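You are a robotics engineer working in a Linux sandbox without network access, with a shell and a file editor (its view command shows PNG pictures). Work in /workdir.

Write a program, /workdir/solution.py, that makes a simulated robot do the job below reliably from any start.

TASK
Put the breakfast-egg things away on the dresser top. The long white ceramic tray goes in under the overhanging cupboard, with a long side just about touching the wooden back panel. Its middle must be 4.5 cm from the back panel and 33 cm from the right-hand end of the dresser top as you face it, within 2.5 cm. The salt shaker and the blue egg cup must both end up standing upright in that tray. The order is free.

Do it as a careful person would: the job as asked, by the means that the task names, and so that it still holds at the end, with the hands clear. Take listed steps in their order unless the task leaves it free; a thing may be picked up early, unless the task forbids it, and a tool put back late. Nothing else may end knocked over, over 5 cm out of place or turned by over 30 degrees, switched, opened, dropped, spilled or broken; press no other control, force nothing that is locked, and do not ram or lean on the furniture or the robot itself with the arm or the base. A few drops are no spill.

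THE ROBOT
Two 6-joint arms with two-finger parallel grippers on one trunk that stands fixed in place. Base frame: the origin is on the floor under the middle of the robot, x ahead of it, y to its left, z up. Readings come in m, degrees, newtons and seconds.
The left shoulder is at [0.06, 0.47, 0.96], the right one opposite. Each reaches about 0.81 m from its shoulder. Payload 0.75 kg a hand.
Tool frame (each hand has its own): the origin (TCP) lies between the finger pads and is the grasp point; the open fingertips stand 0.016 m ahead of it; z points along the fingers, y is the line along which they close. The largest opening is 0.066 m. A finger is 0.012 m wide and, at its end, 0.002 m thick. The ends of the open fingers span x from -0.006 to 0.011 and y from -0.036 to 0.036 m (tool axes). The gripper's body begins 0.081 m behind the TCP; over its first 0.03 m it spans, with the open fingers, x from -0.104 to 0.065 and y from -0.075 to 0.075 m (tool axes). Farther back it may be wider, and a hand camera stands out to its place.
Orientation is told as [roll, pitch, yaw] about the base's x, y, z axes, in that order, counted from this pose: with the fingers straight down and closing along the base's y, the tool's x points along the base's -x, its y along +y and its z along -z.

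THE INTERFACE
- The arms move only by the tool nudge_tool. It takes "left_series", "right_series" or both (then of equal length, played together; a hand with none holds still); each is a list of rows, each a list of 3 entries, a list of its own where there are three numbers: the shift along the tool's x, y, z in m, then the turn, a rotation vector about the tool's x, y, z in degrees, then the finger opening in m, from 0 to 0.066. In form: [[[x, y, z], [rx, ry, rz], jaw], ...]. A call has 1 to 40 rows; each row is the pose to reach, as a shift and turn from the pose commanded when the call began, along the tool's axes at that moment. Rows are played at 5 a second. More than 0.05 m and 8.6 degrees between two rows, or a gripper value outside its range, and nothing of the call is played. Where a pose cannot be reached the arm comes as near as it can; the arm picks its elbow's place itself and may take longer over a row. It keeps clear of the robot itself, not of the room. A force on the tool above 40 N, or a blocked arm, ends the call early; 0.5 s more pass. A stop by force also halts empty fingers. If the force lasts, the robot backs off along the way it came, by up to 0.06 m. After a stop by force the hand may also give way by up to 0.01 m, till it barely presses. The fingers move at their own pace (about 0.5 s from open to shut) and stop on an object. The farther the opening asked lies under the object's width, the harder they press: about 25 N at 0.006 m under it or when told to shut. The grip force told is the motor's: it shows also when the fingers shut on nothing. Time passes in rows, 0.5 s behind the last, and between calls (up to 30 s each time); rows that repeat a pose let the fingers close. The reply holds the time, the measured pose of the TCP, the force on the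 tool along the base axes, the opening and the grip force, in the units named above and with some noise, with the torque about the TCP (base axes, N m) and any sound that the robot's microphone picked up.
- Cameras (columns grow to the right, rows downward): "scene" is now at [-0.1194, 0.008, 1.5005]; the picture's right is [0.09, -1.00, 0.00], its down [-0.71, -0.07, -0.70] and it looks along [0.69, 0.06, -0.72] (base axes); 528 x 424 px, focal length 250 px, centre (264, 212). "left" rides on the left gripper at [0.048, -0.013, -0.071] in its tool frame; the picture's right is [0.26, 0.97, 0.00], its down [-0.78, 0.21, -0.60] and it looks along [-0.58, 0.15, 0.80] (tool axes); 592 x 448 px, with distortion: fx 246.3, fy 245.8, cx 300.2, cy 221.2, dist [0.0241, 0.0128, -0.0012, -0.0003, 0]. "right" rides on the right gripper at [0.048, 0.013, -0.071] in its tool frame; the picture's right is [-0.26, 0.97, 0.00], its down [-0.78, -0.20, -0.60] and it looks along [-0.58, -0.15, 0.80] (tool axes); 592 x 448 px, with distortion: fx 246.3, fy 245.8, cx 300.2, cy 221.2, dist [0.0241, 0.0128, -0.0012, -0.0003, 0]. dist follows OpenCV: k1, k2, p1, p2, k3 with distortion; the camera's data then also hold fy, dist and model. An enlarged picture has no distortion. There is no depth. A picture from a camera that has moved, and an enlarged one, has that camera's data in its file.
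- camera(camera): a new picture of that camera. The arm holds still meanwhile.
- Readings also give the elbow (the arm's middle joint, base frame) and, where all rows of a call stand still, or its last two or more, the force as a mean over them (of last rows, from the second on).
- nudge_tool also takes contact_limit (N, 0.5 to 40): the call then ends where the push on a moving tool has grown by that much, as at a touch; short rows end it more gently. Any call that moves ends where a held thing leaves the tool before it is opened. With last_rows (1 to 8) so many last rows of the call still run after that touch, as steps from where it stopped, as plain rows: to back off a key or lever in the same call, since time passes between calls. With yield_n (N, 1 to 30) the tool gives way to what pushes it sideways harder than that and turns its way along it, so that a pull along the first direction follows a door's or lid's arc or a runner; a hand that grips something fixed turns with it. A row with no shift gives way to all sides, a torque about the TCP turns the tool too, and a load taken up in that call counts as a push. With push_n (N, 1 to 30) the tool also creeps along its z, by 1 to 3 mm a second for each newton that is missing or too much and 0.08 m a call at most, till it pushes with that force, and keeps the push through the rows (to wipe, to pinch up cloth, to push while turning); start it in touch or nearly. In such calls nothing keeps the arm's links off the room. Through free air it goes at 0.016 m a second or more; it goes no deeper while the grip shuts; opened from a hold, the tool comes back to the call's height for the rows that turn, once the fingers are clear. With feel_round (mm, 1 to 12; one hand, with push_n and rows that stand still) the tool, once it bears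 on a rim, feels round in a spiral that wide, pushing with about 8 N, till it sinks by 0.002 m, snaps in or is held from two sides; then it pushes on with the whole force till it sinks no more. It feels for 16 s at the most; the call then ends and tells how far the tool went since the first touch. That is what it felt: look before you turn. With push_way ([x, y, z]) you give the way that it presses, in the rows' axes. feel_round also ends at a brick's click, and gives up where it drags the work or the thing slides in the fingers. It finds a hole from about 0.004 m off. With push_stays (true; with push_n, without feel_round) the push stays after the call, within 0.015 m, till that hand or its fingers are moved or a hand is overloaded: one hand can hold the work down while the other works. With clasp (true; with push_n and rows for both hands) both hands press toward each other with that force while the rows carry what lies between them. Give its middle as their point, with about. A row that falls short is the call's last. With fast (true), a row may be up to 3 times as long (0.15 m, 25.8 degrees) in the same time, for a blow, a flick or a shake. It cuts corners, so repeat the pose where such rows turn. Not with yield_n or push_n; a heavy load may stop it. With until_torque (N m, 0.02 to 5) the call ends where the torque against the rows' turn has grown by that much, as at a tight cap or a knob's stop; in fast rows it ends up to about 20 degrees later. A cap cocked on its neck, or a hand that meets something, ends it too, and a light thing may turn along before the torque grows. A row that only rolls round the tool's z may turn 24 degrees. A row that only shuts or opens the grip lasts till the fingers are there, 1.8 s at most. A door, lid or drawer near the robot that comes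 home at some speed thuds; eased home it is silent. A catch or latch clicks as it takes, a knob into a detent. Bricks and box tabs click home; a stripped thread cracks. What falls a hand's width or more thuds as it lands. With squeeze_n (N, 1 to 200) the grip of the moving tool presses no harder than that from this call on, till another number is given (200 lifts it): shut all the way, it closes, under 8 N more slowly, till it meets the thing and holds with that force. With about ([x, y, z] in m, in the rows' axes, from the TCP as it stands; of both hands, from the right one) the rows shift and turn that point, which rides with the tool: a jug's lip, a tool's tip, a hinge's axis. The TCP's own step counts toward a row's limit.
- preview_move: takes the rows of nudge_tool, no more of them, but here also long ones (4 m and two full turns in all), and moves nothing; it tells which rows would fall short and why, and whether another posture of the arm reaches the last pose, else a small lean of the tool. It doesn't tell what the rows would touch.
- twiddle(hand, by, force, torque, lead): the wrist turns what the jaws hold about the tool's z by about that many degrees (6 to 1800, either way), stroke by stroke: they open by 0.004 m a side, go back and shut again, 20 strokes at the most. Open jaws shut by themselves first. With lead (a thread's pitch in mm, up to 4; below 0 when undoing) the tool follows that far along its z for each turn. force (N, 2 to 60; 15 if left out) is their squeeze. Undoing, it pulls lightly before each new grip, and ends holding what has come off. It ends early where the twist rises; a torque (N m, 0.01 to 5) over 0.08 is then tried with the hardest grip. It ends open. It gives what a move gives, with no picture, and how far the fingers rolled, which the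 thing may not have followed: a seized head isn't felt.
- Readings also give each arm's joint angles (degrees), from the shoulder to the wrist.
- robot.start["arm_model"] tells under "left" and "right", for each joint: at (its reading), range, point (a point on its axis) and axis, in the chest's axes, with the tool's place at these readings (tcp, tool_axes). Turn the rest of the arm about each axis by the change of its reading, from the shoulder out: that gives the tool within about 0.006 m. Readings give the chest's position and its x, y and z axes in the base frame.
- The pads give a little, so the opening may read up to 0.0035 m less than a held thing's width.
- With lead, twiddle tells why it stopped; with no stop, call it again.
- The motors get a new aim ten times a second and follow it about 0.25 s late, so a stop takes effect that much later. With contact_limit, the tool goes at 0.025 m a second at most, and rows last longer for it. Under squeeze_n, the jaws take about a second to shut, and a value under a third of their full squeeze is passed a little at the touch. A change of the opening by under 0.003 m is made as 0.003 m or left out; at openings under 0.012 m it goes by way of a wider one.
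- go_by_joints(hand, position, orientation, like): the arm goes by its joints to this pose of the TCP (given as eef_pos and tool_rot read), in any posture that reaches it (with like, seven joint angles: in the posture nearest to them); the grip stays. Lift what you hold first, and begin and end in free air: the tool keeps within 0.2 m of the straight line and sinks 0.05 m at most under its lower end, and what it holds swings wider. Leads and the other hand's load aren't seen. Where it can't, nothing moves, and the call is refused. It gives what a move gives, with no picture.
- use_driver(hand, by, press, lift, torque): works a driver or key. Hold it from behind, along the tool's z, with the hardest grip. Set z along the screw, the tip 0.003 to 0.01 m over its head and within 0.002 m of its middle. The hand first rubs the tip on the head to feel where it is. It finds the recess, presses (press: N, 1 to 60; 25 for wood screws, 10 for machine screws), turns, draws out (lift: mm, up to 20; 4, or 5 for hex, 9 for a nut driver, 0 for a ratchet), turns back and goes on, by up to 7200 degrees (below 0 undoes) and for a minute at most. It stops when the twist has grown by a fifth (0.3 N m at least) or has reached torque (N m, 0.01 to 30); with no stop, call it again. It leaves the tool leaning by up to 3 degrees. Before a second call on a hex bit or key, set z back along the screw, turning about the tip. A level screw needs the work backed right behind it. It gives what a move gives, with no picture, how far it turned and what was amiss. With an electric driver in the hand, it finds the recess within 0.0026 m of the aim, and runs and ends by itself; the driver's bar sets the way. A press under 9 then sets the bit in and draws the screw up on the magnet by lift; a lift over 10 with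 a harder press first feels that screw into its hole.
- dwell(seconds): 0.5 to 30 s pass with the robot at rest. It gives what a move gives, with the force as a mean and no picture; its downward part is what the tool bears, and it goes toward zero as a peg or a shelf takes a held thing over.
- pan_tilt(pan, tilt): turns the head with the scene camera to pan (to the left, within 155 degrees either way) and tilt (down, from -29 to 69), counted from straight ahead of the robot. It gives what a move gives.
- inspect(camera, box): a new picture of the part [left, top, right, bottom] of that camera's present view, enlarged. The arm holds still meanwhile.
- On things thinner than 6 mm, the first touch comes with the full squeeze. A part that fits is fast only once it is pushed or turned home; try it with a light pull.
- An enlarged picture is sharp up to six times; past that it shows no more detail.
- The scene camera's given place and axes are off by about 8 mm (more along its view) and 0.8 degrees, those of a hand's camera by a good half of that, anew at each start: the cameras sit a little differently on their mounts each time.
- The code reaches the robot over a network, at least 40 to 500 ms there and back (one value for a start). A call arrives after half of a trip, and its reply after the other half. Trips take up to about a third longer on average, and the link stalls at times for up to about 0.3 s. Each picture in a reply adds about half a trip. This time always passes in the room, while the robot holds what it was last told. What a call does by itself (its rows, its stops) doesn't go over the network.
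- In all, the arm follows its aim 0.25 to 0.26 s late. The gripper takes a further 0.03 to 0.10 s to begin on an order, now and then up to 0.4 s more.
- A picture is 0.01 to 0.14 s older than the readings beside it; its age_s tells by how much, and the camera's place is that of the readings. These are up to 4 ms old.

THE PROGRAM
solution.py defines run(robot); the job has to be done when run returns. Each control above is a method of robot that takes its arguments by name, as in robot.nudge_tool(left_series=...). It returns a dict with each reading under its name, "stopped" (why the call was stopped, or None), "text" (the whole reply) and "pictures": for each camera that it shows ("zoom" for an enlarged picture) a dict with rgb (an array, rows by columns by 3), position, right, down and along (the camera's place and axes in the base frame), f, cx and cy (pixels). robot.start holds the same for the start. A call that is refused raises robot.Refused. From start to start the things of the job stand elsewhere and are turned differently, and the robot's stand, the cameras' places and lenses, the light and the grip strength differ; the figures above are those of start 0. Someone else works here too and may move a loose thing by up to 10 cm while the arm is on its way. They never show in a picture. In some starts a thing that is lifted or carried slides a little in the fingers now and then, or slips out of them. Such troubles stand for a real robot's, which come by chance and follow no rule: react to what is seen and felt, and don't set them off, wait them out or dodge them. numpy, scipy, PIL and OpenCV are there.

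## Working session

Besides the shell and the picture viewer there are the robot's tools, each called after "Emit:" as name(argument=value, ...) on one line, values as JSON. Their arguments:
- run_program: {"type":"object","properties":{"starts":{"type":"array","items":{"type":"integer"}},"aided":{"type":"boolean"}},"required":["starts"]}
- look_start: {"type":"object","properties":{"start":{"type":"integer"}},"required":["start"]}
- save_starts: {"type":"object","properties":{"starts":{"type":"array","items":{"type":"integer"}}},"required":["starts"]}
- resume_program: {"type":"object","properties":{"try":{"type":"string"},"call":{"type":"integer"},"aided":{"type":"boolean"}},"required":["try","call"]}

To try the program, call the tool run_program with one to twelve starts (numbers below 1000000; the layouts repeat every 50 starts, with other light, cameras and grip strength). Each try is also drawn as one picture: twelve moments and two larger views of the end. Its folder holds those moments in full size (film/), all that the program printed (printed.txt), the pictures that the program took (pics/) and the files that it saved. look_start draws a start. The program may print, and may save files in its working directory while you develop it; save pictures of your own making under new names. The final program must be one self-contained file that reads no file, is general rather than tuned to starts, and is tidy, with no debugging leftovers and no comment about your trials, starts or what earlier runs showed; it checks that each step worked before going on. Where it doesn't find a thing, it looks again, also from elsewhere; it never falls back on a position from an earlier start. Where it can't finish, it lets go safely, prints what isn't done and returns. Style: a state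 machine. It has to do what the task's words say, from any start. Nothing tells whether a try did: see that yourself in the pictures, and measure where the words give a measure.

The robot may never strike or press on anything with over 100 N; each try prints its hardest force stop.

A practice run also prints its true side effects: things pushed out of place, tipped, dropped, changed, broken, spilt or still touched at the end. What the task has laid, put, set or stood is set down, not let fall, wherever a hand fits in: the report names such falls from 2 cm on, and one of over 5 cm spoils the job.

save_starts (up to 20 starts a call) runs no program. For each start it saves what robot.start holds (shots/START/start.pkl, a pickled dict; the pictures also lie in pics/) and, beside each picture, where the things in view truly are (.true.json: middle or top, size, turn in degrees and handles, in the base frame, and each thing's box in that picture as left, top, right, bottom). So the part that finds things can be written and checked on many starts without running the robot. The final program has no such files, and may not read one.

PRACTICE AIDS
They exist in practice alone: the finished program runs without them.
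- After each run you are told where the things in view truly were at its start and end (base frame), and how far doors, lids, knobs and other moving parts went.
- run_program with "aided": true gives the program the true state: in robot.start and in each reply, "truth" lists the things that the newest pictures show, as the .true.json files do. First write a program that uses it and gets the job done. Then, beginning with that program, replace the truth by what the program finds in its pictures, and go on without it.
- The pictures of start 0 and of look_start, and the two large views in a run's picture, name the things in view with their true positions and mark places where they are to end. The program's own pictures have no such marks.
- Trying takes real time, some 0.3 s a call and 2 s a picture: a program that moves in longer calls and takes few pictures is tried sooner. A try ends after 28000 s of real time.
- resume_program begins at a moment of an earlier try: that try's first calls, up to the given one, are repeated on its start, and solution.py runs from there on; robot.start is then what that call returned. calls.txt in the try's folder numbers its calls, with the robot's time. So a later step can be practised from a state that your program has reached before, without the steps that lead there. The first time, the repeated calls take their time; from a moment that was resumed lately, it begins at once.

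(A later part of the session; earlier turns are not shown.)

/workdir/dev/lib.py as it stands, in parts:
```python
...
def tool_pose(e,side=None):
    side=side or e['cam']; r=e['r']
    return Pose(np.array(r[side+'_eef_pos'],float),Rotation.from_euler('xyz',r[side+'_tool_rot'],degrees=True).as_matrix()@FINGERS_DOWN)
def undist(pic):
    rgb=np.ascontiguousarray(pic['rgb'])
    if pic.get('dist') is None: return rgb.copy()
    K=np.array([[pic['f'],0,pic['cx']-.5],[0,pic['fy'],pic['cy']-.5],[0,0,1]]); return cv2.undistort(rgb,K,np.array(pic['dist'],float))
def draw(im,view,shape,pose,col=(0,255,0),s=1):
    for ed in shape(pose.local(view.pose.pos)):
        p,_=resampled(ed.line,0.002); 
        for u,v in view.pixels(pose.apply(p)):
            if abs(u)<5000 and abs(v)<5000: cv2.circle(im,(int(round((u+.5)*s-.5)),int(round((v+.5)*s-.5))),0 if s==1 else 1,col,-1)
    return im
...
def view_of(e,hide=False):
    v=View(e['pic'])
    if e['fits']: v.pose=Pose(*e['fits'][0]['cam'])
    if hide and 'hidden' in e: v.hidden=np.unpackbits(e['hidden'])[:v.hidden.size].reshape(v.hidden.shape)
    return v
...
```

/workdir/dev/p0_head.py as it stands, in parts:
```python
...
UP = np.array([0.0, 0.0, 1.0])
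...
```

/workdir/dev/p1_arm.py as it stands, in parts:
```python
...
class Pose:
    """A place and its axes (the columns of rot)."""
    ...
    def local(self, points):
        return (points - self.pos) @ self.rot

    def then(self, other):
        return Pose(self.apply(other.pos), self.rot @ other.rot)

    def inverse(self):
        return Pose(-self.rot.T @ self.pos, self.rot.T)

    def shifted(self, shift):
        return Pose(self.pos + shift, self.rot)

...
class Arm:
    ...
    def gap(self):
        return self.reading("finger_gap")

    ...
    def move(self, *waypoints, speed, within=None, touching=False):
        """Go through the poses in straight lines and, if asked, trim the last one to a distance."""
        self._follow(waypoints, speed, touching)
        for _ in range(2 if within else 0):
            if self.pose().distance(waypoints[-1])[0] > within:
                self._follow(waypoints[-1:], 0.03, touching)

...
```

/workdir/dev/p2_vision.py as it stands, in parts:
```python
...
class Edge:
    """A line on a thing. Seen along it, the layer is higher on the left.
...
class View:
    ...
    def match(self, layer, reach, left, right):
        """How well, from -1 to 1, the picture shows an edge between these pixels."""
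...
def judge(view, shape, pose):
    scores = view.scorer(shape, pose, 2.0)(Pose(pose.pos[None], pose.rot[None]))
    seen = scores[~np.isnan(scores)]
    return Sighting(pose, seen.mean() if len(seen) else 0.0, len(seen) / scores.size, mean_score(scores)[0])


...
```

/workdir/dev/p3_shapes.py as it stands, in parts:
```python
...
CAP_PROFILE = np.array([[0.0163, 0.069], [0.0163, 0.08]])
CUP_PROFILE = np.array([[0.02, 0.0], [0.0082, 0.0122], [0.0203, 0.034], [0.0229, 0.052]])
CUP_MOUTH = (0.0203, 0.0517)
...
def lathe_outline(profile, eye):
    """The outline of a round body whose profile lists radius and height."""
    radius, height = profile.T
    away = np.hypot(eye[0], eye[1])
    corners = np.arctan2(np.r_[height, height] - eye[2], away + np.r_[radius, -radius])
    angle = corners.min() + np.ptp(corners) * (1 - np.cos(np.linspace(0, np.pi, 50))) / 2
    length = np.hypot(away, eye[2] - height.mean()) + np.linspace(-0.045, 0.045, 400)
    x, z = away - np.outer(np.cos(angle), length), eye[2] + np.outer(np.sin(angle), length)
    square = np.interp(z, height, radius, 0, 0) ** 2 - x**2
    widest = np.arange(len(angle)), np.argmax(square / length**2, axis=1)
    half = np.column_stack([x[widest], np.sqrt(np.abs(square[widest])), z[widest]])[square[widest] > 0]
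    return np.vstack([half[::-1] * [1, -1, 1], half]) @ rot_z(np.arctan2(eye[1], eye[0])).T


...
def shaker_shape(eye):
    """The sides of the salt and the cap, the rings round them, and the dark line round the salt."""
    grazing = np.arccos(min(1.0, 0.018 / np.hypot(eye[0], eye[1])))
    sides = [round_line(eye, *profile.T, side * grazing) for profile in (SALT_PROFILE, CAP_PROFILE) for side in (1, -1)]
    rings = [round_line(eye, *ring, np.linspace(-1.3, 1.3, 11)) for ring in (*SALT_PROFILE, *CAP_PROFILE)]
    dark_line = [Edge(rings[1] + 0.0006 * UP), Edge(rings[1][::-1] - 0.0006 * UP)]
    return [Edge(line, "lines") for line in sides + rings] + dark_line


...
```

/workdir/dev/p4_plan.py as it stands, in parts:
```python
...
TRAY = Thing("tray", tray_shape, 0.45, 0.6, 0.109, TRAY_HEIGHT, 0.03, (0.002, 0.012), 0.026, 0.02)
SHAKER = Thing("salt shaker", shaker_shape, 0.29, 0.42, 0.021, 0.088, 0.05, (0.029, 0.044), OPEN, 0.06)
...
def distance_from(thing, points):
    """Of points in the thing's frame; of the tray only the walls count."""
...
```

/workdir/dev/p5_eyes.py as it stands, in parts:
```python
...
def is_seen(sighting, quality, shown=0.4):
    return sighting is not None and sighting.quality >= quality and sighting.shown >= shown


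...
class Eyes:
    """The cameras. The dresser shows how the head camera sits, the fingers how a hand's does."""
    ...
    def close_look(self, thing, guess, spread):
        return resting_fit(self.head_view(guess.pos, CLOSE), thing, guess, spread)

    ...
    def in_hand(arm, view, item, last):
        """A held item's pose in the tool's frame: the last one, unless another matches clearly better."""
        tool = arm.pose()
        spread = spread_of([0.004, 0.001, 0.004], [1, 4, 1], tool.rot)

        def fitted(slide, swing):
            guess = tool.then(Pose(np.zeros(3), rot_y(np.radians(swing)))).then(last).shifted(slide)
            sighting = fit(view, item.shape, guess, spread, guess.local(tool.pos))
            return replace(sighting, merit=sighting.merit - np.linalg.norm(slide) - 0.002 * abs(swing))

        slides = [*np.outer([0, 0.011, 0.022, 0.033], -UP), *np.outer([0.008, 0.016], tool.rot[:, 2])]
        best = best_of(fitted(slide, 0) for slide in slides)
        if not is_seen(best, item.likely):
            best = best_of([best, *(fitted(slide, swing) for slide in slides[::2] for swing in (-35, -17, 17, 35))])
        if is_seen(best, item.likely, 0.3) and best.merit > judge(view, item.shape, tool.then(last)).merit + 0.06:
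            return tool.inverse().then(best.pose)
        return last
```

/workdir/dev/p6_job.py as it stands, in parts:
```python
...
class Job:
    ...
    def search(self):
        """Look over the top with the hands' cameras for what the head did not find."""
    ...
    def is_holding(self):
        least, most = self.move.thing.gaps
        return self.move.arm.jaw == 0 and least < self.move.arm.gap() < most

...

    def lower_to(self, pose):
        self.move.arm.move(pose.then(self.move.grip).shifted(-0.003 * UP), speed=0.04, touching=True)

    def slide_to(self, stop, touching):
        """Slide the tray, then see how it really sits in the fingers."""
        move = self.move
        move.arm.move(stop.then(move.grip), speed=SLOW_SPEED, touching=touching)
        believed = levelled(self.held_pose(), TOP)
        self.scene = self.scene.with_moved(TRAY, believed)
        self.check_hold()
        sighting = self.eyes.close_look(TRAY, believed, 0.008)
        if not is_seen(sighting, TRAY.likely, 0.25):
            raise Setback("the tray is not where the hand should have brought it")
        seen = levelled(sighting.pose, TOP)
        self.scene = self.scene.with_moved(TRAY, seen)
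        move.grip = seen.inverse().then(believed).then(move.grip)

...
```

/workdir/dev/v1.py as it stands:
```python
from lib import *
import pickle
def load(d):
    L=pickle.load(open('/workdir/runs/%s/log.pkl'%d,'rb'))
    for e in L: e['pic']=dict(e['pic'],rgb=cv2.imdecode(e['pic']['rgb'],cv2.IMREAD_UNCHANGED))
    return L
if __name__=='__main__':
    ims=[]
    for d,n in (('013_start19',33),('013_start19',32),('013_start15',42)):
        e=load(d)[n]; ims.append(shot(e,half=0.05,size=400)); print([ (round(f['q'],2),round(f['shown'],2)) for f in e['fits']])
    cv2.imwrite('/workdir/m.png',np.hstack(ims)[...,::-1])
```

Emit:
run_program(starts=[13,14,16,17,50], aided=true)

```text
start 13: the program ran to its end; ended at 462 s after 326 calls; force stops 0; side effects: salt shaker tipped; picture: runs/018_start13/film.png
truly, at the start (base frame, m): boiled potato dish middle [0.394, 0.165, 0.902], turned 0.0 degrees; dresser top top [0.536, 0.4, 0.89], turned -90.0 degrees; salt shaker middle [0.405, -0.148, 0.934], turned 25.0 degrees; egg cup middle [0.525, -0.062, 0.916], turned -3.0 degrees; wine glass middle [0.601, 0.242, 1.334], turned -104.0 degrees; wine glass middle [0.601, 0.133, 1.334], turned -103.0 degrees; wine glass middle [0.598, 0.34, 1.334], turned -95.0 degrees; wine glass middle [0.602, -0.068, 1.334], turned -81.0 degrees; wine glass middle [0.598, 0.032, 1.334], turned -77.0 degrees; right dresser drawer middle [0.476, 0.1, 0.774], slid to 0.0 (shut 0.0, open 0.272); tea caddy lid middle [0.647, 0.405, 0.995], turned to -0.0 degrees (shut 0.0, open 100.0)
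truly, at the end (base frame, m): boiled potato dish middle [0.393, 0.165, 0.902], turned 0.0 degrees; dresser top top [0.536, 0.4, 0.89], turned -90.0 degrees; salt shaker middle [0.382, 0.173, 0.925], turned -93.0 degrees; egg cup middle [0.404, 0.204, 0.921], turned 19.0 degrees; pasta caddy lid middle [0.647, 0.555, 1.015], turned to -0.0 degrees (shut 0.0, open 100.0); green coffee cup middle [0.591, 0.56, 1.292], turned -91.0 degrees; tea caddy lid middle [0.647, 0.405, 0.995], turned to -0.0 degrees (shut 0.0, open 100.0); pasta caddy middle [0.65, 0.555, 0.95], turned -90.0 degrees; left dresser drawer middle [0.476, 0.7, 0.774], slid to 0.0 (shut 0.0, open 0.272); tea caddy middle [0.65, 0.405, 0.94], turned -90.0 degrees; sugar caddy lid middle [0.647, 0.705, 0.995], turned to -0.0 degrees (shut 0.0, open 100.0)
truly, parts that move: right dresser drawer slides from 0 (shut) to 272 (open) mm: 0 at the start, 0 to 0 on the way, 0 at the end; tea caddy lid turns from 0 (shut) to 100 (open) degrees: -0 at the start, -0 to -0 on the way, -0 at the end; pasta caddy lid turns from 0 (shut) to 100 (open) degrees: -0 at the start, -0 to -0 on the way, -0 at the end; left dresser drawer slides from 0 (shut) to 272 (open) mm: 0 at the start, 0 to 0 on the way, 0 at the end; sugar caddy lid turns from 0 (shut) to 100 (open) degrees: -0 at the start, -0 to -0 on the way, -0 at the end
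CARRY: the salt shaker is not in the fingers
The salt shaker has slid in the fingers.
The salt shaker has slid in the fingers.
The salt shaker has slid in the fingers.
CHOOSE: no safe move was found
CHOOSE: no safe move was found
CHOOSE: no safe move was found
CHOOSE: no safe move was found
CHOOSE: no safe move was found
CHOOSE: no safe move was found
CHOOSE: no safe move was found
CHOOSE: no safe move was found
CHOOSE: no safe move was found
CHOOSE: no safe move was found
CHOOSE: no safe move was found
Not done: the salt shaker does not stand in the tray.
Not done: the egg cup does not stand in the tray.
Not done: the tray is not in its place.

start 14: the program ran to its end; ended at 155 s after 103 calls; force stops 0; side effects: none; picture: runs/018_start14/film.png
truly, at the start (base frame, m): boiled potato dish middle [0.376, 0.132, 0.902], turned 0.0 degrees; dresser top top [0.536, 0.5, 0.89], turned -90.0 degrees; salt shaker middle [0.365, -0.048, 0.934], turned -173.0 degrees; egg cup middle [0.531, 0.076, 0.916], turned 129.0 degrees; right dresser drawer middle [0.476, 0.2, 0.774], slid to 0.0 (shut 0.0, open 0.272); wine glass middle [0.598, 0.132, 1.334], turned -77.0 degrees; wine glass middle [0.601, 0.232, 1.334], turned -103.0 degrees; wine glass middle [0.602, 0.032, 1.334], turned -81.0 degrees; wine glass middle [0.601, 0.342, 1.334], turned -104.0 degrees
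truly, at the end (base frame, m): boiled potato dish middle [0.723, 0.208, 0.902], turned 0.0 degrees; dresser top top [0.536, 0.5, 0.89], turned -90.0 degrees; salt shaker middle [0.725, 0.152, 0.939], turned -166.0 degrees; egg cup middle [0.716, 0.204, 0.921], turned 155.0 degrees; tea caddy lid middle [0.647, 0.488, 0.995], turned to -0.0 degrees (shut 0.0, open 100.0); pasta caddy lid middle [0.647, 0.638, 1.015], turned to -0.0 degrees (shut 0.0, open 100.0); tea caddy middle [0.65, 0.488, 0.94], turned -90.0 degrees; green coffee cup middle [0.592, 0.66, 1.292], turned -91.0 degrees; pasta caddy middle [0.65, 0.638, 0.95], turned -90.0 degrees; wine glass middle [0.598, 0.44, 1.334], turned -95.0 degrees; ironing board middle [0.38, -0.762, 0.439], turned -90.0 degrees
truly, parts that move: right dresser drawer slides from 0 (shut) to 272 (open) mm: 0 at the start, 0 to 0 on the way, 0 at the end; tea caddy lid turns from 0 (shut) to 100 (open) degrees: -0 at the start, -0 to -0 on the way, -0 at the end; pasta caddy lid turns from 0 (shut) to 100 (open) degrees: -0 at the start, -0 to -0 on the way, -0 at the end
The tray is in its place, with the salt shaker and the egg cup standing in it.

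start 16: the program ran to its end; ended at 301 s after 196 calls; force stops 0; side effects: none; picture: runs/018_start16/film.png
truly, at the start (base frame, m): boiled potato dish middle [0.504, 0.127, 0.902], turned 0.0 degrees; dresser top top [0.536, 0.4, 0.89], turned -90.0 degrees; salt shaker middle [0.419, -0.029, 0.934], turned -26.0 degrees; egg cup middle [0.533, -0.146, 0.916], turned -156.0 degrees; flour caddy lid middle [0.648, 0.81, 1.045], turned to -0.0 degrees (shut 0.0, open 100.0); left dresser drawer middle [0.476, 0.7, 0.774], slid to 0.0 (shut 0.0, open 0.272); sugar caddy lid middle [0.648, 0.66, 0.995], turned to -0.0 degrees (shut 0.0, open 100.0); flour caddy middle [0.65, 0.81, 0.965], turned -90.0 degrees; sugar caddy middle [0.65, 0.66, 0.94], turned -90.0 degrees; wine glass middle [0.602, -0.068, 1.334], turned -81.0 degrees; pasta caddy lid middle [0.647, 0.51, 1.015], turned to -0.0 degrees (shut 0.0, open 100.0); right dresser drawer middle [0.476, 0.1, 0.774], slid to 0.0 (shut 0.0, open 0.272); wine glass middle [0.598, 0.032, 1.334], turned -77.0 degrees; pasta caddy middle [0.65, 0.51, 0.95], turned -90.0 degrees
truly, at the end (base frame, m): boiled potato dish middle [0.723, 0.107, 0.902], turned 0.0 degrees; dresser top top [0.536, 0.4, 0.89], turned -90.0 degrees; salt shaker middle [0.724, 0.134, 0.939], turned -7.0 degrees; egg cup middle [0.727, 0.054, 0.921], turned -131.0 degrees; pasta caddy lid middle [0.647, 0.51, 1.015], turned to -0.0 degrees (shut 0.0, open 100.0); green coffee cup middle [0.592, 0.56, 1.292], turned -91.0 degrees; pasta caddy middle [0.65, 0.51, 0.95], turned -90.0 degrees; sugar caddy lid middle [0.648, 0.66, 0.995], turned to -0.0 degrees (shut 0.0, open 100.0); left dresser drawer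 middle [0.476, 0.7, 0.774], slid to 0.0 (shut 0.0, open 0.272); tea caddy lid middle [0.647, 0.36, 0.995], turned to -0.0 degrees (shut 0.0, open 100.0); sugar caddy middle [0.65, 0.66, 0.94], turned -90.0 degrees; tea caddy middle [0.65, 0.36, 0.94], turned -90.0 degrees; saucer middle [0.634, 0.699, 1.274], turned -93.0 degrees; saucer middle [0.634, 0.699, 1.281], turned -93.0 degrees; green coffee cup middle [0.669, 0.562, 1.292], turned -94.0 degrees; saucer middle [0.634, 0.699, 1.288], turned -93.0 degrees
truly, parts that move: flour caddy lid turns from 0 (shut) to 100 (open) degrees: -0 at the start, -0 to -0 on the way, -0 at the end; left dresser drawer slides from 0 (shut) to 272 (open) mm: 0 at the start, 0 to 0 on the way, 0 at the end; sugar caddy lid turns from 0 (shut) to 100 (open) degrees: -0 at the start, -0 to -0 on the way, -0 at the end; pasta caddy lid turns from 0 (shut) to 100 (open) degrees: -0 at the start, -0 to -0 on the way, -0 at the end; right dresser drawer slides from 0 (shut) to 272 (open) mm: 0 at the start, 0 to 0 on the way, 0 at the end; tea caddy lid turns from 0 (shut) to 100 (open) degrees: -0 at the start, -0 to -0 on the way, -0 at the end
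CARRY: the egg cup is not in the fingers
SLIDE: the tray is not where the hand should have brought it
The tray is in its place, with the salt shaker and the egg cup standing in it.

start 17: the program ran to its end; ended at 210 s after 110 calls; force stops 0; side effects: none; picture: runs/018_start17/film.png
truly, at the start (base frame, m): boiled potato dish middle [0.36, 0.062, 0.902], turned 0.0 degrees; dresser top top [0.536, 0.4, 0.89], turned -90.0 degrees; salt shaker middle [0.39, -0.154, 0.934], turned -171.0 degrees; egg cup middle [0.541, -0.094, 0.916], turned -13.0 degrees; right dresser drawer middle [0.476, 0.1, 0.774], slid to 0.0 (shut 0.0, open 0.272); wine glass middle [0.601, 0.132, 1.334], turned -103.0 degrees; wine glass middle [0.602, -0.068, 1.334], turned -81.0 degrees; wine glass middle [0.598, 0.032, 1.334], turned -77.0 degrees; wine glass middle [0.601, 0.242, 1.334], turned -104.0 degrees
truly, at the end (base frame, m): boiled potato dish middle [0.721, 0.108, 0.902], turned 0.0 degrees; dresser top top [0.536, 0.4, 0.89], turned -90.0 degrees; salt shaker middle [0.719, 0.052, 0.939], turned -172.0 degrees; egg cup middle [0.721, 0.134, 0.921], turned -3.0 degrees; pasta caddy lid middle [0.647, 0.526, 1.015], turned to -0.0 degrees (shut 0.0, open 100.0); green coffee cup middle [0.592, 0.56, 1.292], turned -91.0 degrees; left dresser drawer middle [0.476, 0.7, 0.774], slid to 0.0 (shut 0.0, open 0.272); pasta caddy middle [0.65, 0.526, 0.95], turned -90.0 degrees; tea caddy lid middle [0.647, 0.376, 0.995], turned to -0.0 degrees (shut 0.0, open 100.0); sugar caddy lid middle [0.648, 0.676, 0.995], turned to -0.0 degrees (shut 0.0, open 100.0); tea caddy middle [0.65, 0.376, 0.94], turned -90.0 degrees; sugar caddy middle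 [0.65, 0.676, 0.94], turned -90.0 degrees
truly, parts that move: right dresser drawer slides from 0 (shut) to 272 (open) mm: 0 at the start, 0 to 0 on the way, 0 at the end; pasta caddy lid turns from 0 (shut) to 100 (open) degrees: -0 at the start, -0 to -0 on the way, -0 at the end; left dresser drawer slides from 0 (shut) to 272 (open) mm: 0 at the start, 0 to 0 on the way, 0 at the end; tea caddy lid turns from 0 (shut) to 100 (open) degrees: -0 at the start, -0 to -0 on the way, -0 at the end; sugar caddy lid turns from 0 (shut) to 100 (open) degrees: -0 at the start, -0 to -0 on the way, -0 at the end
The salt shaker has slid in the fingers.
The tray is in its place, with the salt shaker and the egg cup standing in it.

start 50: the program ran to its end; ended at 480 s after 297 calls; force stops 0; side effects: none; picture: runs/018_start50/film.png
truly, at the start (base frame, m): boiled potato dish middle [0.36, 0.152, 0.902], turned 0.0 degrees; dresser top top [0.536, 0.4, 0.89], turned -90.0 degrees; salt shaker middle [0.424, -0.052, 0.934], turned -78.0 degrees; egg cup middle [0.532, -0.067, 0.916], turned 41.0 degrees; right dresser drawer middle [0.476, 0.1, 0.774], slid to 0.0 (shut 0.0, open 0.272); wine glass middle [0.601, 0.133, 1.334], turned -103.0 degrees; wine glass middle [0.601, 0.242, 1.334], turned -104.0 degrees; wine glass middle [0.598, 0.032, 1.334], turned -77.0 degrees; wine glass middle [0.602, -0.068, 1.334], turned -81.0 degrees; wine glass middle [0.598, 0.34, 1.334], turned -95.0 degrees; tea caddy lid middle [0.647, 0.398, 0.995], turned to -0.0 degrees (shut 0.0, open 100.0); tea caddy middle [0.65, 0.398, 0.94], turned -90.0 degrees
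truly, at the end (base frame, m): boiled potato dish middle [0.72, 0.11, 0.902], turned 0.0 degrees; dresser top top [0.536, 0.4, 0.89], turned -90.0 degrees; salt shaker middle [0.719, 0.132, 0.939], turned -105.0 degrees; egg cup middle [0.721, 0.055, 0.921], turned 49.0 degrees; pasta caddy lid middle [0.647, 0.548, 1.015], turned to -0.0 degrees (shut 0.0, open 100.0); green coffee cup middle [0.591, 0.56, 1.292], turned -91.0 degrees; left dresser drawer middle [0.476, 0.7, 0.774], slid to 0.0 (shut 0.0, open 0.272); pasta caddy middle [0.65, 0.548, 0.95], turned -90.0 degrees; tea caddy lid middle [0.647, 0.398, 0.995], turned to -0.0 degrees (shut 0.0, open 100.0); sugar caddy lid middle [0.647, 0.698, 0.995], turned to -0.0 degrees (shut 0.0, open 100.0); tea caddy middle [0.65, 0.398, 0.94], turned -90.0 degrees
truly, parts that move: right dresser drawer slides from 0 (shut) to 272 (open) mm: 0 at the start, 0 to 0 on the way, 0 at the end; tea caddy lid turns from 0 (shut) to 100 (open) degrees: -0 at the start, -0 to -0 on the way, -0 at the end; pasta caddy lid turns from 0 (shut) to 100 (open) degrees: -0 at the start, -0 to -0 on the way, -0 at the end; left dresser drawer slides from 0 (shut) to 272 (open) mm: 0 at the start, 0 to 0 on the way, 0 at the end; sugar caddy lid turns from 0 (shut) to 100 (open) degrees: -0 at the start, -0 to -0 on the way, -0 at the end
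The salt shaker has slid in the fingers.
CARRY: the left arm was stopped in row 5 (left hand): the held thing left the tool; the commanded pose is now the measured one
CARRY: the salt shaker is not in the fingers
CHOOSE: no safe move was found
CHOOSE: no safe move was found
CHOOSE: no safe move was found
CHOOSE: no safe move was found
CHOOSE: no safe move was found
The salt shaker has slid in the fingers.
The tray is in its place, with the salt shaker and the egg cup standing in it.
```

```bash
cd /workdir && python res.py 018 | cut -c1-330; grep -E "TOPPLED|PLAN|SETBACK| = |in_hand|^ *[0-9.]+ (SET_DOWN|REROUTE)" runs/018_start13/dev.txt | cut -c1-140 | sed -n 4,62p
```

```text
start13 egg/l34 sal/r42 sal/l44 REROUTE sal/l45 REROUTE sal/l38 REROUTE sal/l44 SETBACK SETBACK SETBACK SETBACK SETBACK SETBACK SETBACK SETBACK SETBACK SETBACK SETBACK | q t0.71 s0.32 c0.49 h0.29 cal0.60 chi3 F23 | tray(-372.3,385.0,-0.2) sal(3,11) egg(33,49) 406.5
start14 egg/l58 sal/r50 tra/l45 | q t0.66 s0.41 c0.39 h0.35 cal0.64 chi3 F27 | tray(-46.2,331.0,0.2) sal(0,-57) egg(-5,-5) 153.6
start16 sal/l58 egg/r42 egg/r66 tra/l45 SETBACK egg/r57 tra/l40 | q t0.72 s0.46 c0.53 h0.26 cal0.57 chi2 F33 | tray(-45.1,330.9,0.1) sal(-0,27) egg(5,-53) 300.3
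start17 egg/r58 sal/r58 REROUTE sal/r58 tra/l40 | q t0.67 s0.46 c0.52 h0.41 cal0.56 chi2 F29 | tray(-46.0,329.6,-0.5) sal(-2,-56) egg(0,26) 203.2
start50 sal/l50 REROUTE sal/l50 SETBACK tra/l45 sal/l50 egg/r50 SETBACK SETBACK SETBACK SETBACK SETBACK sal/l74 sal/l55 REROUTE sal/l35 tra/l40 | q t0.53 s0.29 c0.45 h0.35 cal0.55 chi4 F38 | tray(-47.6,328.5,-0.1) sal(-3,23) egg(1,-54) 478.7
  11.6   PLAN egg cup/l p34 az-33>-9 n4 [403.1 196.6 895.0] c1.8 cpu5
  41.9   #15 in_hand q0.52 gap38.7 tcp in item [-0.2 -0.9 35.5] swing 0.2
  45.0   #16 in_hand q0.55 gap38.7 same
  49.3   #18 in_hand q0.51 gap38.7 same
  53.3   #20 in_hand q0.59 gap38.7 same
  57.1   #22 in_hand q0.53 gap38.7 same
  61.3   #24 in_hand q0.59 gap38.7 same
  64.3 SET_DOWN
  66.8   #26 in_hand q0.33 gap38.7 same
  78.1   = tray [-371.3 387.4 12.5] tilt0 yaw0.1 err [-0.3 -0.1 0.5] trueyaw 0.0
  78.1   = salt shaker [-361.4 74.5 44.0] tilt0 yaw-0.2 err [-1.4 -0.0 0.0] trueyaw 25.0
  78.1   = egg cup [-366.8 414.5 31.0] tilt0 yaw-0.2 err [-0.8 -0.0 0.0] trueyaw 20.0
  78.1   PLAN salt shaker/r p42 az73>60 n4 [403.7 114.6 895.0] c1.3 cpu1
 102.6   #37 in_hand q0.49 gap37.4 tcp in item [-0.4 0.2 48.3] swing -0.3
 115.6 TOPPLED salt shaker
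 123.9   = tray [-371.3 387.4 12.5] tilt0 yaw0.1 err [-0.3 -0.1 0.5] trueyaw 0.0
 123.9   = salt shaker [-364.9 121.6 20.4] tilt91 yaw-84.2 err [-1.9 0.1 1.4] trueyaw 3.0
 123.9   = egg cup [-366.6 414.2 31.0] tilt0 yaw-0.2 err [-0.6 -0.3 0.0] trueyaw 20.0
 123.9   PLAN salt shaker/l p44 az-84>-91 n5 [403.7 114.6 895.0] c2.9 cpu8
 157.8   #53 in_hand q0.40 gap35.8 tcp in item [-5.3 0.7 55.6] swing 2.4
 160.6   #54 in_hand q0.37 gap35.8 same
 177.4   #56 in_hand q0.35 gap35.8 tcp in item [-2.4 -1.1 56.3] swing -2.7
 181.1   #58 in_hand q0.36 gap35.8 tcp in item [-2.4 -1.2 55.4] swing -2.6
 185.1   #60 in_hand q0.34 gap35.8 tcp in item [-3.4 0.1 66.5] swing -7.0
 185.1 REROUTE
 185.1   PLAN salt shaker/l p45 az-91>-78 n4 [403.7 114.6 895.0] c1.3 cpu0
 187.8   #61 in_hand q0.34 gap35.8 tcp in item [-1.2 1.3 74.6] swing 5.2
 187.8 REROUTE
 187.8   PLAN salt shaker/l p38 az-93>-93 n4 [403.7 114.6 895.0] c0.9 cpu0
 190.3   #62 in_hand q0.29 gap35.8 same
 193.7   #64 in_hand q0.33 gap35.8 tcp in item [1.0 -0.6 106.2] swing 1.5
 193.7 REROUTE
 193.7   PLAN salt shaker/l p44 az-92>-79 n3 [403.7 114.6 895.0] c0.2 cpu0
 197.2   #65 in_hand q0.36 gap35.8 same
 200.1 SET_DOWN
 201.7   #67 in_hand q0.40 gap35.8 same
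 212.5   = tray [-371.8 387.3 12.5] tilt0 yaw-0.2 err [0.2 -0.2 0.5] trueyaw 0.0
 212.5   = salt shaker [-385.0 393.8 37.9] tilt75 yaw156.5 err [-2.0 -1.7 2.9] trueyaw -93.0
 212.5   = egg cup [-338.6 437.2 27.5] tilt46 yaw-152.9 err [22.4 10.7 -3.5] trueyaw 19.0
 212.5 SETBACK no safe move was found
 212.5   = tray [-371.8 387.3 12.5] tilt0 yaw-0.2 err [0.2 -0.2 0.5] trueyaw 0.0
 212.5   = salt shaker [-385.0 393.8 38.2] tilt75 yaw156.5 err [-2.0 -1.7 3.2] trueyaw -93.0
 212.5   = egg cup [-338.5 436.9 27.3] tilt46 yaw-154.8 err [22.5 10.4 -3.7] trueyaw 19.0
 212.5 SETBACK no safe move was found
 261.2   = tray [-372.0 386.2 12.5] tilt0 yaw-0.0 err [0.0 -1.3 0.5] trueyaw 0.0
 261.2   = salt shaker [-369.1 397.8 19.8] tilt76 yaw155.4 err [13.9 2.3 -15.2] trueyaw -93.0
 261.2   = egg cup [-361.0 424.5 31.0] tilt0 yaw-0.1 err [-0.0 -2.0 0.0] trueyaw 19.0
 261.2 SETBACK no safe move was found
 261.2   = tray [-371.9 386.2 12.5] tilt0 yaw-0.1 err [0.1 -1.3 0.5] trueyaw 0.0
 261.2   = salt shaker [-368.8 397.9 19.4] tilt76 yaw155.4 err [14.2 2.4 -15.6] trueyaw -93.0
 261.2   = egg cup [-339.0 436.5 28.9] tilt49 yaw-152.4 err [22.0 10.0 -2.1] trueyaw 19.0
 261.2 SETBACK no safe move was found
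 261.2   = tray [-372.0 386.2 12.5] tilt0 yaw-0.0 err [0.0 -1.3 0.5] trueyaw 0.0
 261.2   = salt shaker [-369.0 397.6 19.4] tilt76 yaw155.2 err [14.0 2.1 -15.6] trueyaw -93.0
 261.2   = egg cup [-339.9 435.8 28.6] tilt47 yaw-152.4 err [21.1 9.3 -2.4] trueyaw 19.0
 261.2 SETBACK no safe move was found
 336.7   = tray [-372.4 383.6 12.5] tilt0 yaw-0.1 err [-0.4 -3.9 0.5] trueyaw 0.0
 336.7   = salt shaker [-370.5 394.2 19.7] tilt77 yaw155.0 err [12.5 -1.3 -15.3] trueyaw -93.0
 336.7   = egg cup [-362.3 422.0 31.0] tilt0 yaw-0.2 err [-1.3 -4.5 0.0] trueyaw 19.0
```

View /workdir/runs/018_start13/film.png

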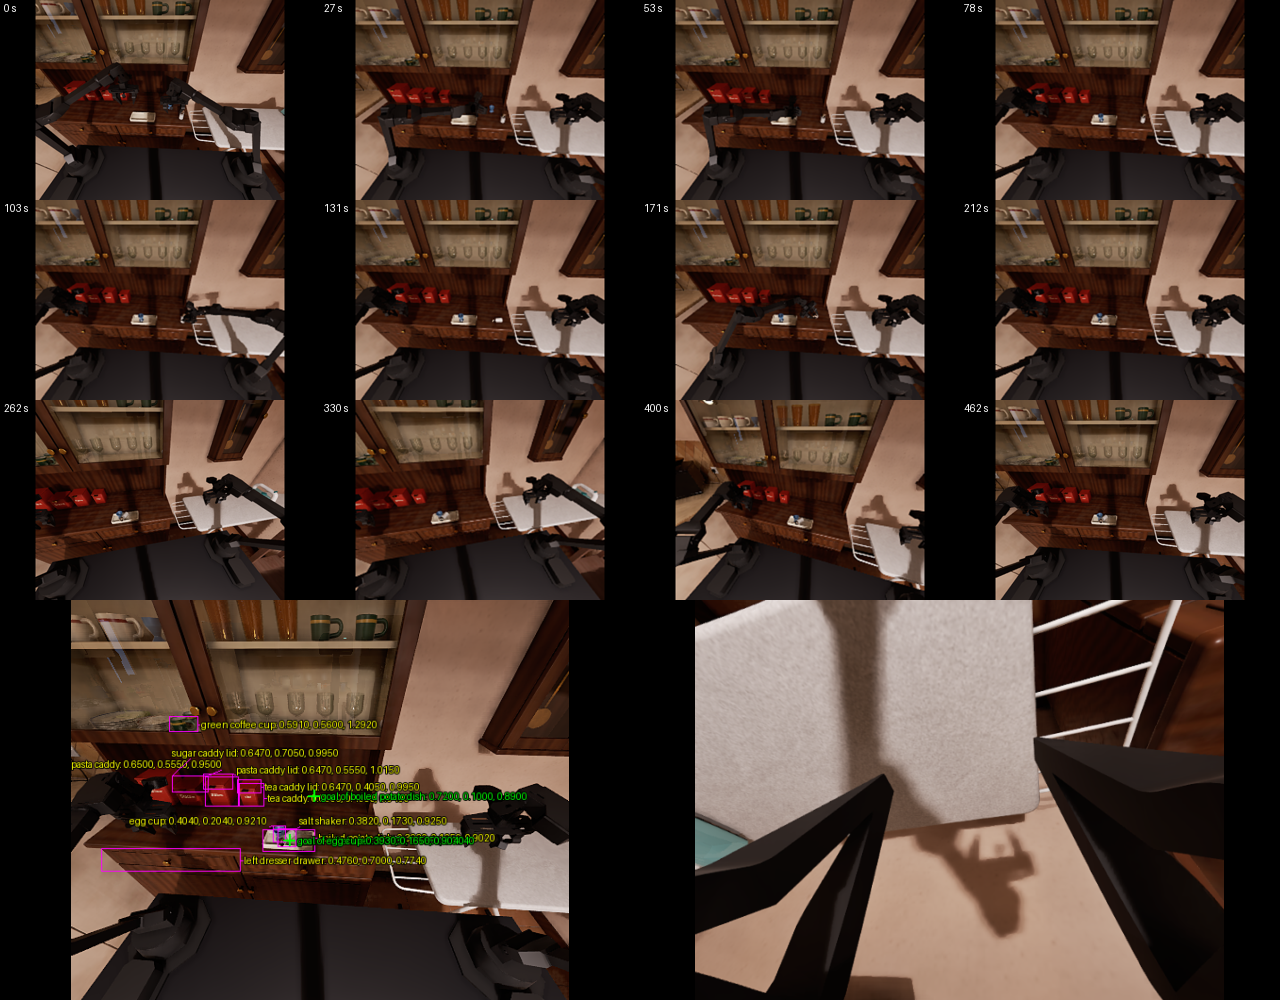

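```bash
cd /workdir/dev && cat > v2.py <<'E'
from v1 import *
L=load('018_start13')
ims=[]
for n in (37,53,56,60,61,64):
    e=L[n]; v=view_of(e); a=undist(e['pic']); a=(255*(a/255.)**0.7).astype(np.uint8)
    f=max(e['fits'],key=lambda f:f['q']); draw(a,v,shaker_shape,Pose(*f['pose']))
    t=e['truth']['salt shaker']; T=tool_pose(e); print(n,round(f['q'],2),round(f['shown'],2),'true centre - tcp',(1000*(np.array(t['centre'])-T.pos)).round(), [(round(f['q'],2)) for f in e['fits']])
    ims.append(a[60:440,90:510][::-1,::-1])
cv2.imwrite('/workdir/m.png',np.vstack([np.hstack(ims[:3]),np.hstack(ims[3:])])[...,::-1])
E
python v2.py | sed 's/np.float64//g'
```

```text
37 0.49 0.86 true centre - tcp [-12.  10. -11.] [(0.48), (0.49), (0.22), (0.14), (0.49), (0.25)]
53 0.4 0.88 true centre - tcp [ -0. -10.  -1.] [(0.38), (0.3), (0.05), (0.03), (0.4), (0.37)]
56 0.35 0.85 true centre - tcp [-1. -3. -9.] [(0.35), (0.02), (0.06), (0.08), (0.35), (0.34)]
60 0.34 0.9 true centre - tcp [-0. -4. -8.] [(0.19), (0.15), (0.18), (0.17), (0.34), (0.34)]
61 0.34 1.0 true centre - tcp [-0. -5. -8.] [(0.29), (0.06), (0.11), (0.1), (0.34), (0.34)]
64 0.33 1.0 true centre - tcp [-1. -4. -8.] [(0.1), (0.28), (0.32), (0.33), (0.08), (0.3)]
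```

View /workdir/m.png

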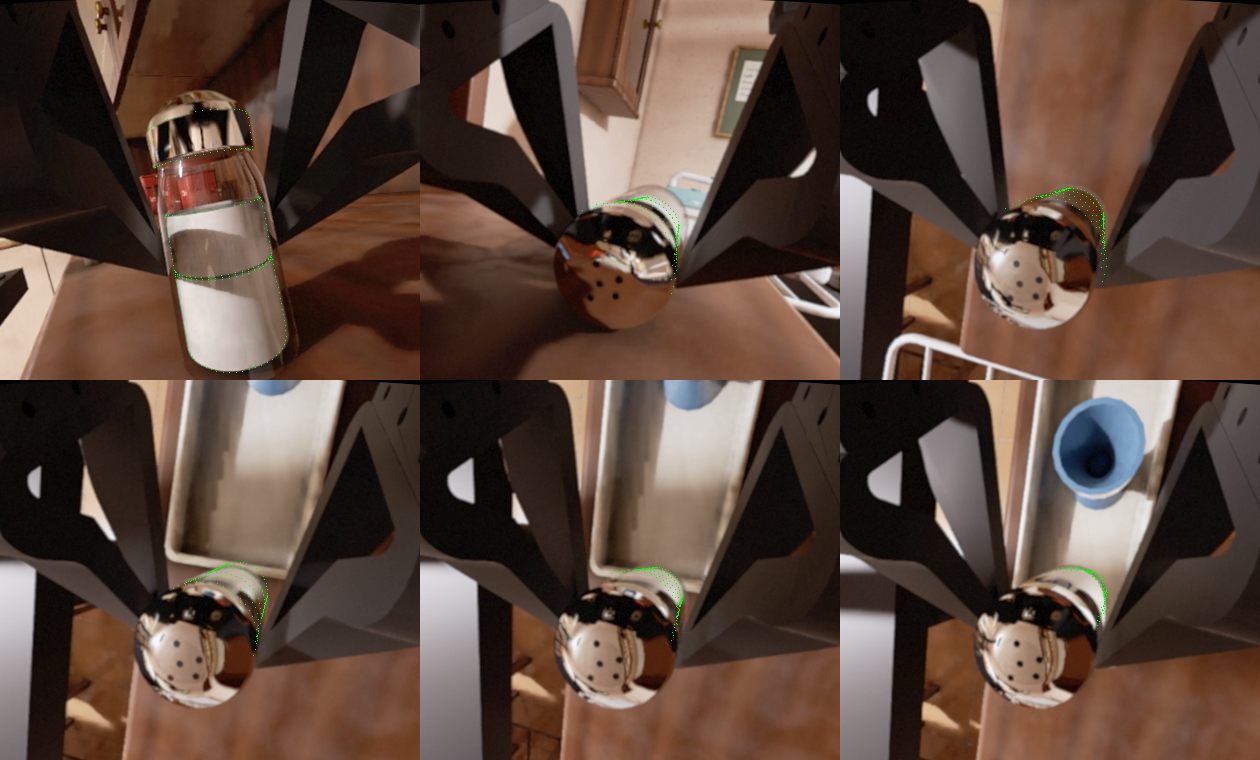

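```bash
cd /workdir && python - <<'E'
import glob,re,numpy as np
Z=[];S=[]
for d in sorted(glob.glob('runs/01[2-8]_*/dev.txt')):
    T=open(d).read().split('\n'); last=None; state=''
    for i,l in enumerate(T):
        m=re.match(r' *[\d.]+ ([A-Z_]+)$',l)
        if m: state=m.group(1)
        if l.endswith('SET_DOWN'):
            m=re.search(r'err \[(\S+) (\S+) (\S+)\].*F \[(.*)\]',T[i+1]); 
            if m: Z.append((float(m.group(3)),np.hypot(float(m.group(1)),float(m.group(2))),float(m.group(4).split(',')[2]),d[5:16]))
        m=re.search(r'in_hand q(\S+) gap(\S+) (.*)',l)
        if m:
            g=float(m.group(2))
            if state!='GRIP' and last and (m.group(3)!='same' or abs(g-last)>0.15): print(d[5:16],state[:3],m.group(1),'gap %.1f>%.1f'%(last,g),m.group(3)[11:])
            last=g
print('z err',np.sort([z[0] for z in Z])); print('xy',np.percentile([z[1] for z in Z],[50,90,100]))
E
```

```text
013_start8/ CAR 0.48 gap 37.4>36.5  [1.0 -0.4 54.4] swing -0.3
017_start1/ SET 0.47 gap 39.6>39.6  [-3.9 1.1 38.9] swing 2.3
017_start10 CAR 0.52 gap 36.0>35.6  [3.1 -0.6 48.0] swing 0.3
017_start10 CAR 0.54 gap 35.6>35.6  [3.3 -0.5 47.9] swing -0.1
017_start10 CAR 0.54 gap 35.6>35.6  [3.2 -0.9 47.9] swing -0.2
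017_start10 CAR 0.42 gap 38.7>37.7  [3.8 0.1 32.7] swing 0.0
017_start11 SET 0.42 gap 38.9>38.9  [-0.3 -0.3 38.0] swing 4.3
017_start12 SET 0.42 gap 39.2>38.5  [2.9 0.7 37.1] swing -2.8
017_start2/ CAR 0.45 gap 37.4>36.4  [3.0 -0.3 50.7] swing 1.1
017_start2/ CAR 0.43 gap 36.4>36.4  [3.4 -0.5 50.7] swing 0.5
017_start2/ CAR 0.44 gap 36.4>36.4  [3.2 -0.3 50.7] swing 0.3
017_start2/ SET 0.39 gap 36.4>36.4  [3.5 -1.0 52.3] swing 9.1
017_start2/ SET 0.40 gap 39.1>38.1  [-5.7 1.9 37.8] swing -6.9
017_start3/ CAR 0.64 gap 39.0>39.0  [0.3 0.5 39.8] swing -5.4
018_start13 CAR 0.35 gap 35.8>35.8  [-2.4 -1.1 56.3] swing -2.7
018_start13 CAR 0.36 gap 35.8>35.8  [-2.4 -1.2 55.4] swing -2.6
018_start13 CAR 0.34 gap 35.8>35.8  [-3.4 0.1 66.5] swing -7.0
018_start13 CAR 0.34 gap 35.8>35.8  [-1.2 1.3 74.6] swing 5.2
018_start13 CAR 0.33 gap 35.8>35.8  [1.0 -0.6 106.2] swing 1.5
018_start17 CAR 0.55 gap 39.0>38.4  [1.6 0.2 38.2] swing -2.2
018_start17 CAR 0.56 gap 38.4>38.4  [1.3 0.5 38.4] swing -2.0
018_start17 SET 0.41 gap 38.4>38.4  [1.5 0.2 38.4] swing -1.0
018_start17 CAR 0.47 gap 37.4>36.8  [0.3 -0.0 58.6] swing 1.4
018_start50 CAR 0.35 gap 37.1>32.4  [6.3 1.6 78.4] swing -5.2
018_start50 CAR 0.36 gap 33.9>33.1  [-1.2 0.1 52.9] swing 0.6
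018_start50 CAR 0.41 gap 33.1>33.1  [-0.3 0.2 51.6] swing -2.1
018_start50 SET 0.36 gap 33.1>33.1  [0.2 0.1 51.9] swing 1.8
018_start50 CAR 0.42 gap 37.1>36.3  [-3.1 0.1 54.4] swing -0.1
018_start50 CAR 0.48 gap 36.3>36.3  [-3.4 -0.5 54.6] swing 0.3
z err [-0.2  0.6  0.9  0.9  1.   1.1  1.2  1.2  1.2  1.4  1.4  1.5  1.7  1.9
  1.9  1.9  2.   2.   2.1  2.2  2.2  2.2  2.3  2.3  2.3  2.3  2.4  2.5
  2.5  2.6  2.6  2.6  2.7  2.8  2.9  3.   3.1  3.2  3.3  3.6  4.   4.2
  4.2  4.4]
xy [1.01239573 2.10339008 2.91547595]
```

```bash
cd /workdir && grep -E "TOPPLED|PLAN|SETBACK| = (salt|egg)" runs/018_start50/dev.txt | cut -c1-125 | sed -n 5,34p; echo; grep -B7 -A5 "SETBACK the tray" runs/018_start16/dev.txt | cut -c1-140
```

```text
  48.3 SETBACK the left arm was stopped in row 5 (left hand): the held thing left the tool; the commanded pose is now the mea
  56.9   = salt shaker [-360.6 252.9 44.0] tilt0 yaw-0.7 err [-0.6 0.4 0.0] trueyaw -83.0
  56.9   = egg cup [-234.4 154.3 26.0] tilt0 yaw-0.7 err [-1.4 -1.2 0.0] trueyaw 41.0
  56.9   PLAN tray/l p45 az-90>-89 n3 [509.4 95.3 890.0] c2.2 cpu15
 117.0   = salt shaker [-360.9 252.9 44.0] tilt0 yaw-0.7 err [-0.9 0.4 0.0] trueyaw -83.0
 117.0   = egg cup [-234.5 154.3 26.0] tilt0 yaw-0.7 err [-1.5 -1.2 0.0] trueyaw 41.0
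 117.0   PLAN salt shaker/l p50 az-53>-38 n4 [509.6 123.4 895.0] c0.9 cpu3
 149.1 TOPPLED salt shaker
 157.6   = salt shaker [-326.2 238.6 20.9] tilt94 yaw134.8 err [-3.2 1.1 1.9] trueyaw -140.0
 157.6   = egg cup [-234.5 154.3 26.0] tilt0 yaw-0.7 err [-1.5 -1.2 0.0] trueyaw 41.0
 157.6   PLAN egg cup/r p50 az40>49 n4 [511.4 41.4 895.0] c2.9 cpu18
 225.4   = salt shaker [-326.0 238.5 20.8] tilt94 yaw134.3 err [-3.0 1.0 1.8] trueyaw -140.0
 225.4   = egg cup [-247.7 277.7 31.0] tilt0 yaw-0.7 err [-0.7 -2.8 0.0] trueyaw 50.0
 225.4 SETBACK no safe move was found
 244.3   = salt shaker [-324.8 240.8 21.1] tilt93 yaw134.2 err [-1.8 3.3 2.1] trueyaw -140.0
 244.3   = egg cup [-245.6 282.9 31.0] tilt0 yaw0.1 err [1.4 2.4 0.0] trueyaw 50.0
 244.3 SETBACK no safe move was found
 244.3   = salt shaker [-324.9 240.8 21.0] tilt93 yaw134.1 err [-1.9 3.3 2.0] trueyaw -140.0
 244.3   = egg cup [-246.1 282.8 31.0] tilt0 yaw0.1 err [0.9 2.3 0.0] trueyaw 50.0
 244.3 SETBACK no safe move was found
 244.3   = salt shaker [-324.6 240.9 20.9] tilt93 yaw134.4 err [-1.6 3.4 1.9] trueyaw -140.0
 244.3   = egg cup [-245.9 282.9 31.0] tilt0 yaw0.1 err [1.1 2.4 0.0] trueyaw 50.0
 244.3 SETBACK no safe move was found
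 289.7   = salt shaker [-326.3 239.0 20.8] tilt94 yaw134.8 err [-3.3 1.5 1.8] trueyaw -140.0
 289.7   = egg cup [-248.1 279.4 31.0] tilt0 yaw-0.1 err [-1.1 -1.1 0.0] trueyaw 50.0
 289.7 SETBACK no safe move was found
 289.7   = salt shaker [-326.8 239.0 21.2] tilt94 yaw134.6 err [-3.8 1.5 2.2] trueyaw -140.0
 289.7   = egg cup [-248.2 279.4 31.0] tilt0 yaw-0.1 err [-1.2 -1.1 0.0] trueyaw 50.0
 289.7   PLAN salt shaker/l p74 az-45>-135 n4 [437.3 174.5 911.0] c8.6 cpu6
 374.0   = salt shaker [-360.5 376.1 20.7] tilt90 yaw43.5 err [-2.5 -0.4 2.7] trueyaw 130.0

 171.1   #68 align tray q0.81 s0.53 chi0.3 [-0.3 0.8 -0.4] rot0.1
 174.2   move l [473.1 29.7 920.0] err [-1.4 -0.8 -0.7] rot0.4 bend54 F [-12.5, 16.3, 1.2]
 174.2   #69 align tray q0.73 s0.33 chi0.2 [-0.1 0.4 -0.4] rot0.0
 174.2 GRIP
 177.5 SLIDE
 180.2   move l [426.6 2.0 920.0] err [0.5 0.1 -0.2] rot0.3 bend54 F [2.4, -0.4, -8.0]
 180.2   #70 slide_to tray q0.53 s0.14 at [429.2 102.4 889.9] d [-5.1 2.5 -0.1] tilt0 yaw-3.8
 180.2 SETBACK the tray is not where the hand should have brought it
 180.2 RECOVER
 185.6   move l [333.6 1.1 1015.0] err [0.1 -0.4 0.0] rot0.3 bend57 F [2.4, -2.9, -8.2]
 190.8   move l [260.0 520.0 1080.0] err [-0.9 -0.4 0.7] rot0.5 bend105 F [-6.3, -3.5, -8.0]
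 190.8 SURVEY
 190.8   #71 locate tray q0.77 s1.00 at [435.6 99.6 890.1] d [1.3 -0.3 0.1] tilt0 yaw0.5
```

```bash
cd /workdir && python - <<'E'
p='dev/p3_shapes.py'; s=open(p).read()
s=s.replace("""CUP_PROFILE =""","""GLASS_PROFILE = np.array([[0.0205, 0.0], [0.0185, 0.055], [0.0163, 0.069], [0.0163, 0.08], [0.011, 0.086], [0, 0.088]])
CUP_PROFILE =""",1)
s=s.replace("""    grazing = np.arccos(min(1.0, 0.018 / np.hypot(eye[0], eye[1])))
""","""    away = np.hypot(eye[0], eye[1])
    if away < 0.018 + 0.3 * max(eye[2] - 0.088, -eye[2]):  # seen from an end, only the outline shows
        return [Edge(lathe_outline(GLASS_PROFILE, eye), "lines")]
    grazing = np.arccos(min(1.0, 0.018 / away))
""")
open(p,'w').write(s)

p='dev/p5_eyes.py'; s=open(p).read()
s=s.replace("""        if is_seen(best, item.likely, 0.3) and best.merit > judge(view, item.shape, tool.then(last)).merit + 0.06:
            return tool.inverse().then(best.pose)
        return last
""","""        better = best.merit > judge(view, item.shape, tool.then(last)).merit + 0.06
        between_fingers = distance_from(item, best.pose.local(tool.pos)) < 0.006
        return tool.inverse().then(best.pose) if is_seen(best, item.likely, 0.3) and better and between_fingers else last
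""")
open(p,'w').write(s)

p='dev/p6_job.py'; s=open(p).read()
s=s.replace("""    def lower_to(self, pose):
        self.move.arm.move(pose.then(self.move.grip).shifted(-0.003 * UP), speed=0.04, touching=True)
""","""    def lower_to(self, pose):
        \"\"\"Lower the held item till it rests: from then on the soft arm stays above its command.\"\"\"
        for depth in np.arange(0.006, 0.04, 0.006):
            tool = pose.then(self.move.grip).shifted(-depth * UP)
            self.move.arm.move(tool, speed=0.04, touching=True)
            if self.move.arm.pose().pos[2] > tool.pos[2] + 0.0025 or not self.is_holding():
                break
""")
s=s.replace("""        sighting = self.eyes.close_look(TRAY, believed, 0.008)
        if not is_seen(sighting, TRAY.likely, 0.25):
            raise""","""        sighting = self.eyes.close_look(TRAY, believed, 0.008)
        if sighting.shown < 0.25:
            return
        if sighting.quality < TRAY.likely:
            raise""")
open(p,'w').write(s)
E
cd dev && cat > v2.py <<'E'
from v1 import *
L=load('018_start13')
ims=[]
class A:
    def __init__(s,T): s.T=T
    def pose(s): return s.T
last=None
for n in (53,56,60,64):
    e=L[n]; v=view_of(e,True); ref=[x for x in L if x['cam']==e['cam'] and x['tag']=='start'][0]; f=ref['fits'][0]
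    mount=Pose(*f['pose']).inverse().then(Pose(*f['cam'])); T=v.pose.then(mount.inverse())
    if last is None: last=T.inverse().then(Pose(*e['fits'][0]['guess']))
    h=Eyes.in_hand(A(T),v,SHAKER,last); s=judge(v,shaker_shape,T.then(h)); print(n,h is last,(1000*h.inverse().pos).round(1),round(s.quality,2),round(s.shown,2),(1000*T.then(h).local(v.pose.pos)).round()); last=h
    a=undist(e['pic']); a=(255*(a/255.)**0.7).astype(np.uint8); draw(a,v,shaker_shape,T.then(h)); ims.append(a[80:340,170:450][::-1,::-1])
cv2.imwrite('/workdir/m.png',np.hstack(ims)[...,::-1])
E
python v2.py
```

```text
53 False [-7.4  1.5 56.7] 0.56 0.76 [-15.   8. 142.]
56 False [-1.6  0.1 90.2] 0.45 0.97 [-16.  11. 175.]
60 True [-1.6  0.1 90.2] 0.39 0.97 [-16.  11. 175.]
64 False [-0.9 -0.  88.9] 0.51 0.82 [-15.  12. 173.]
```

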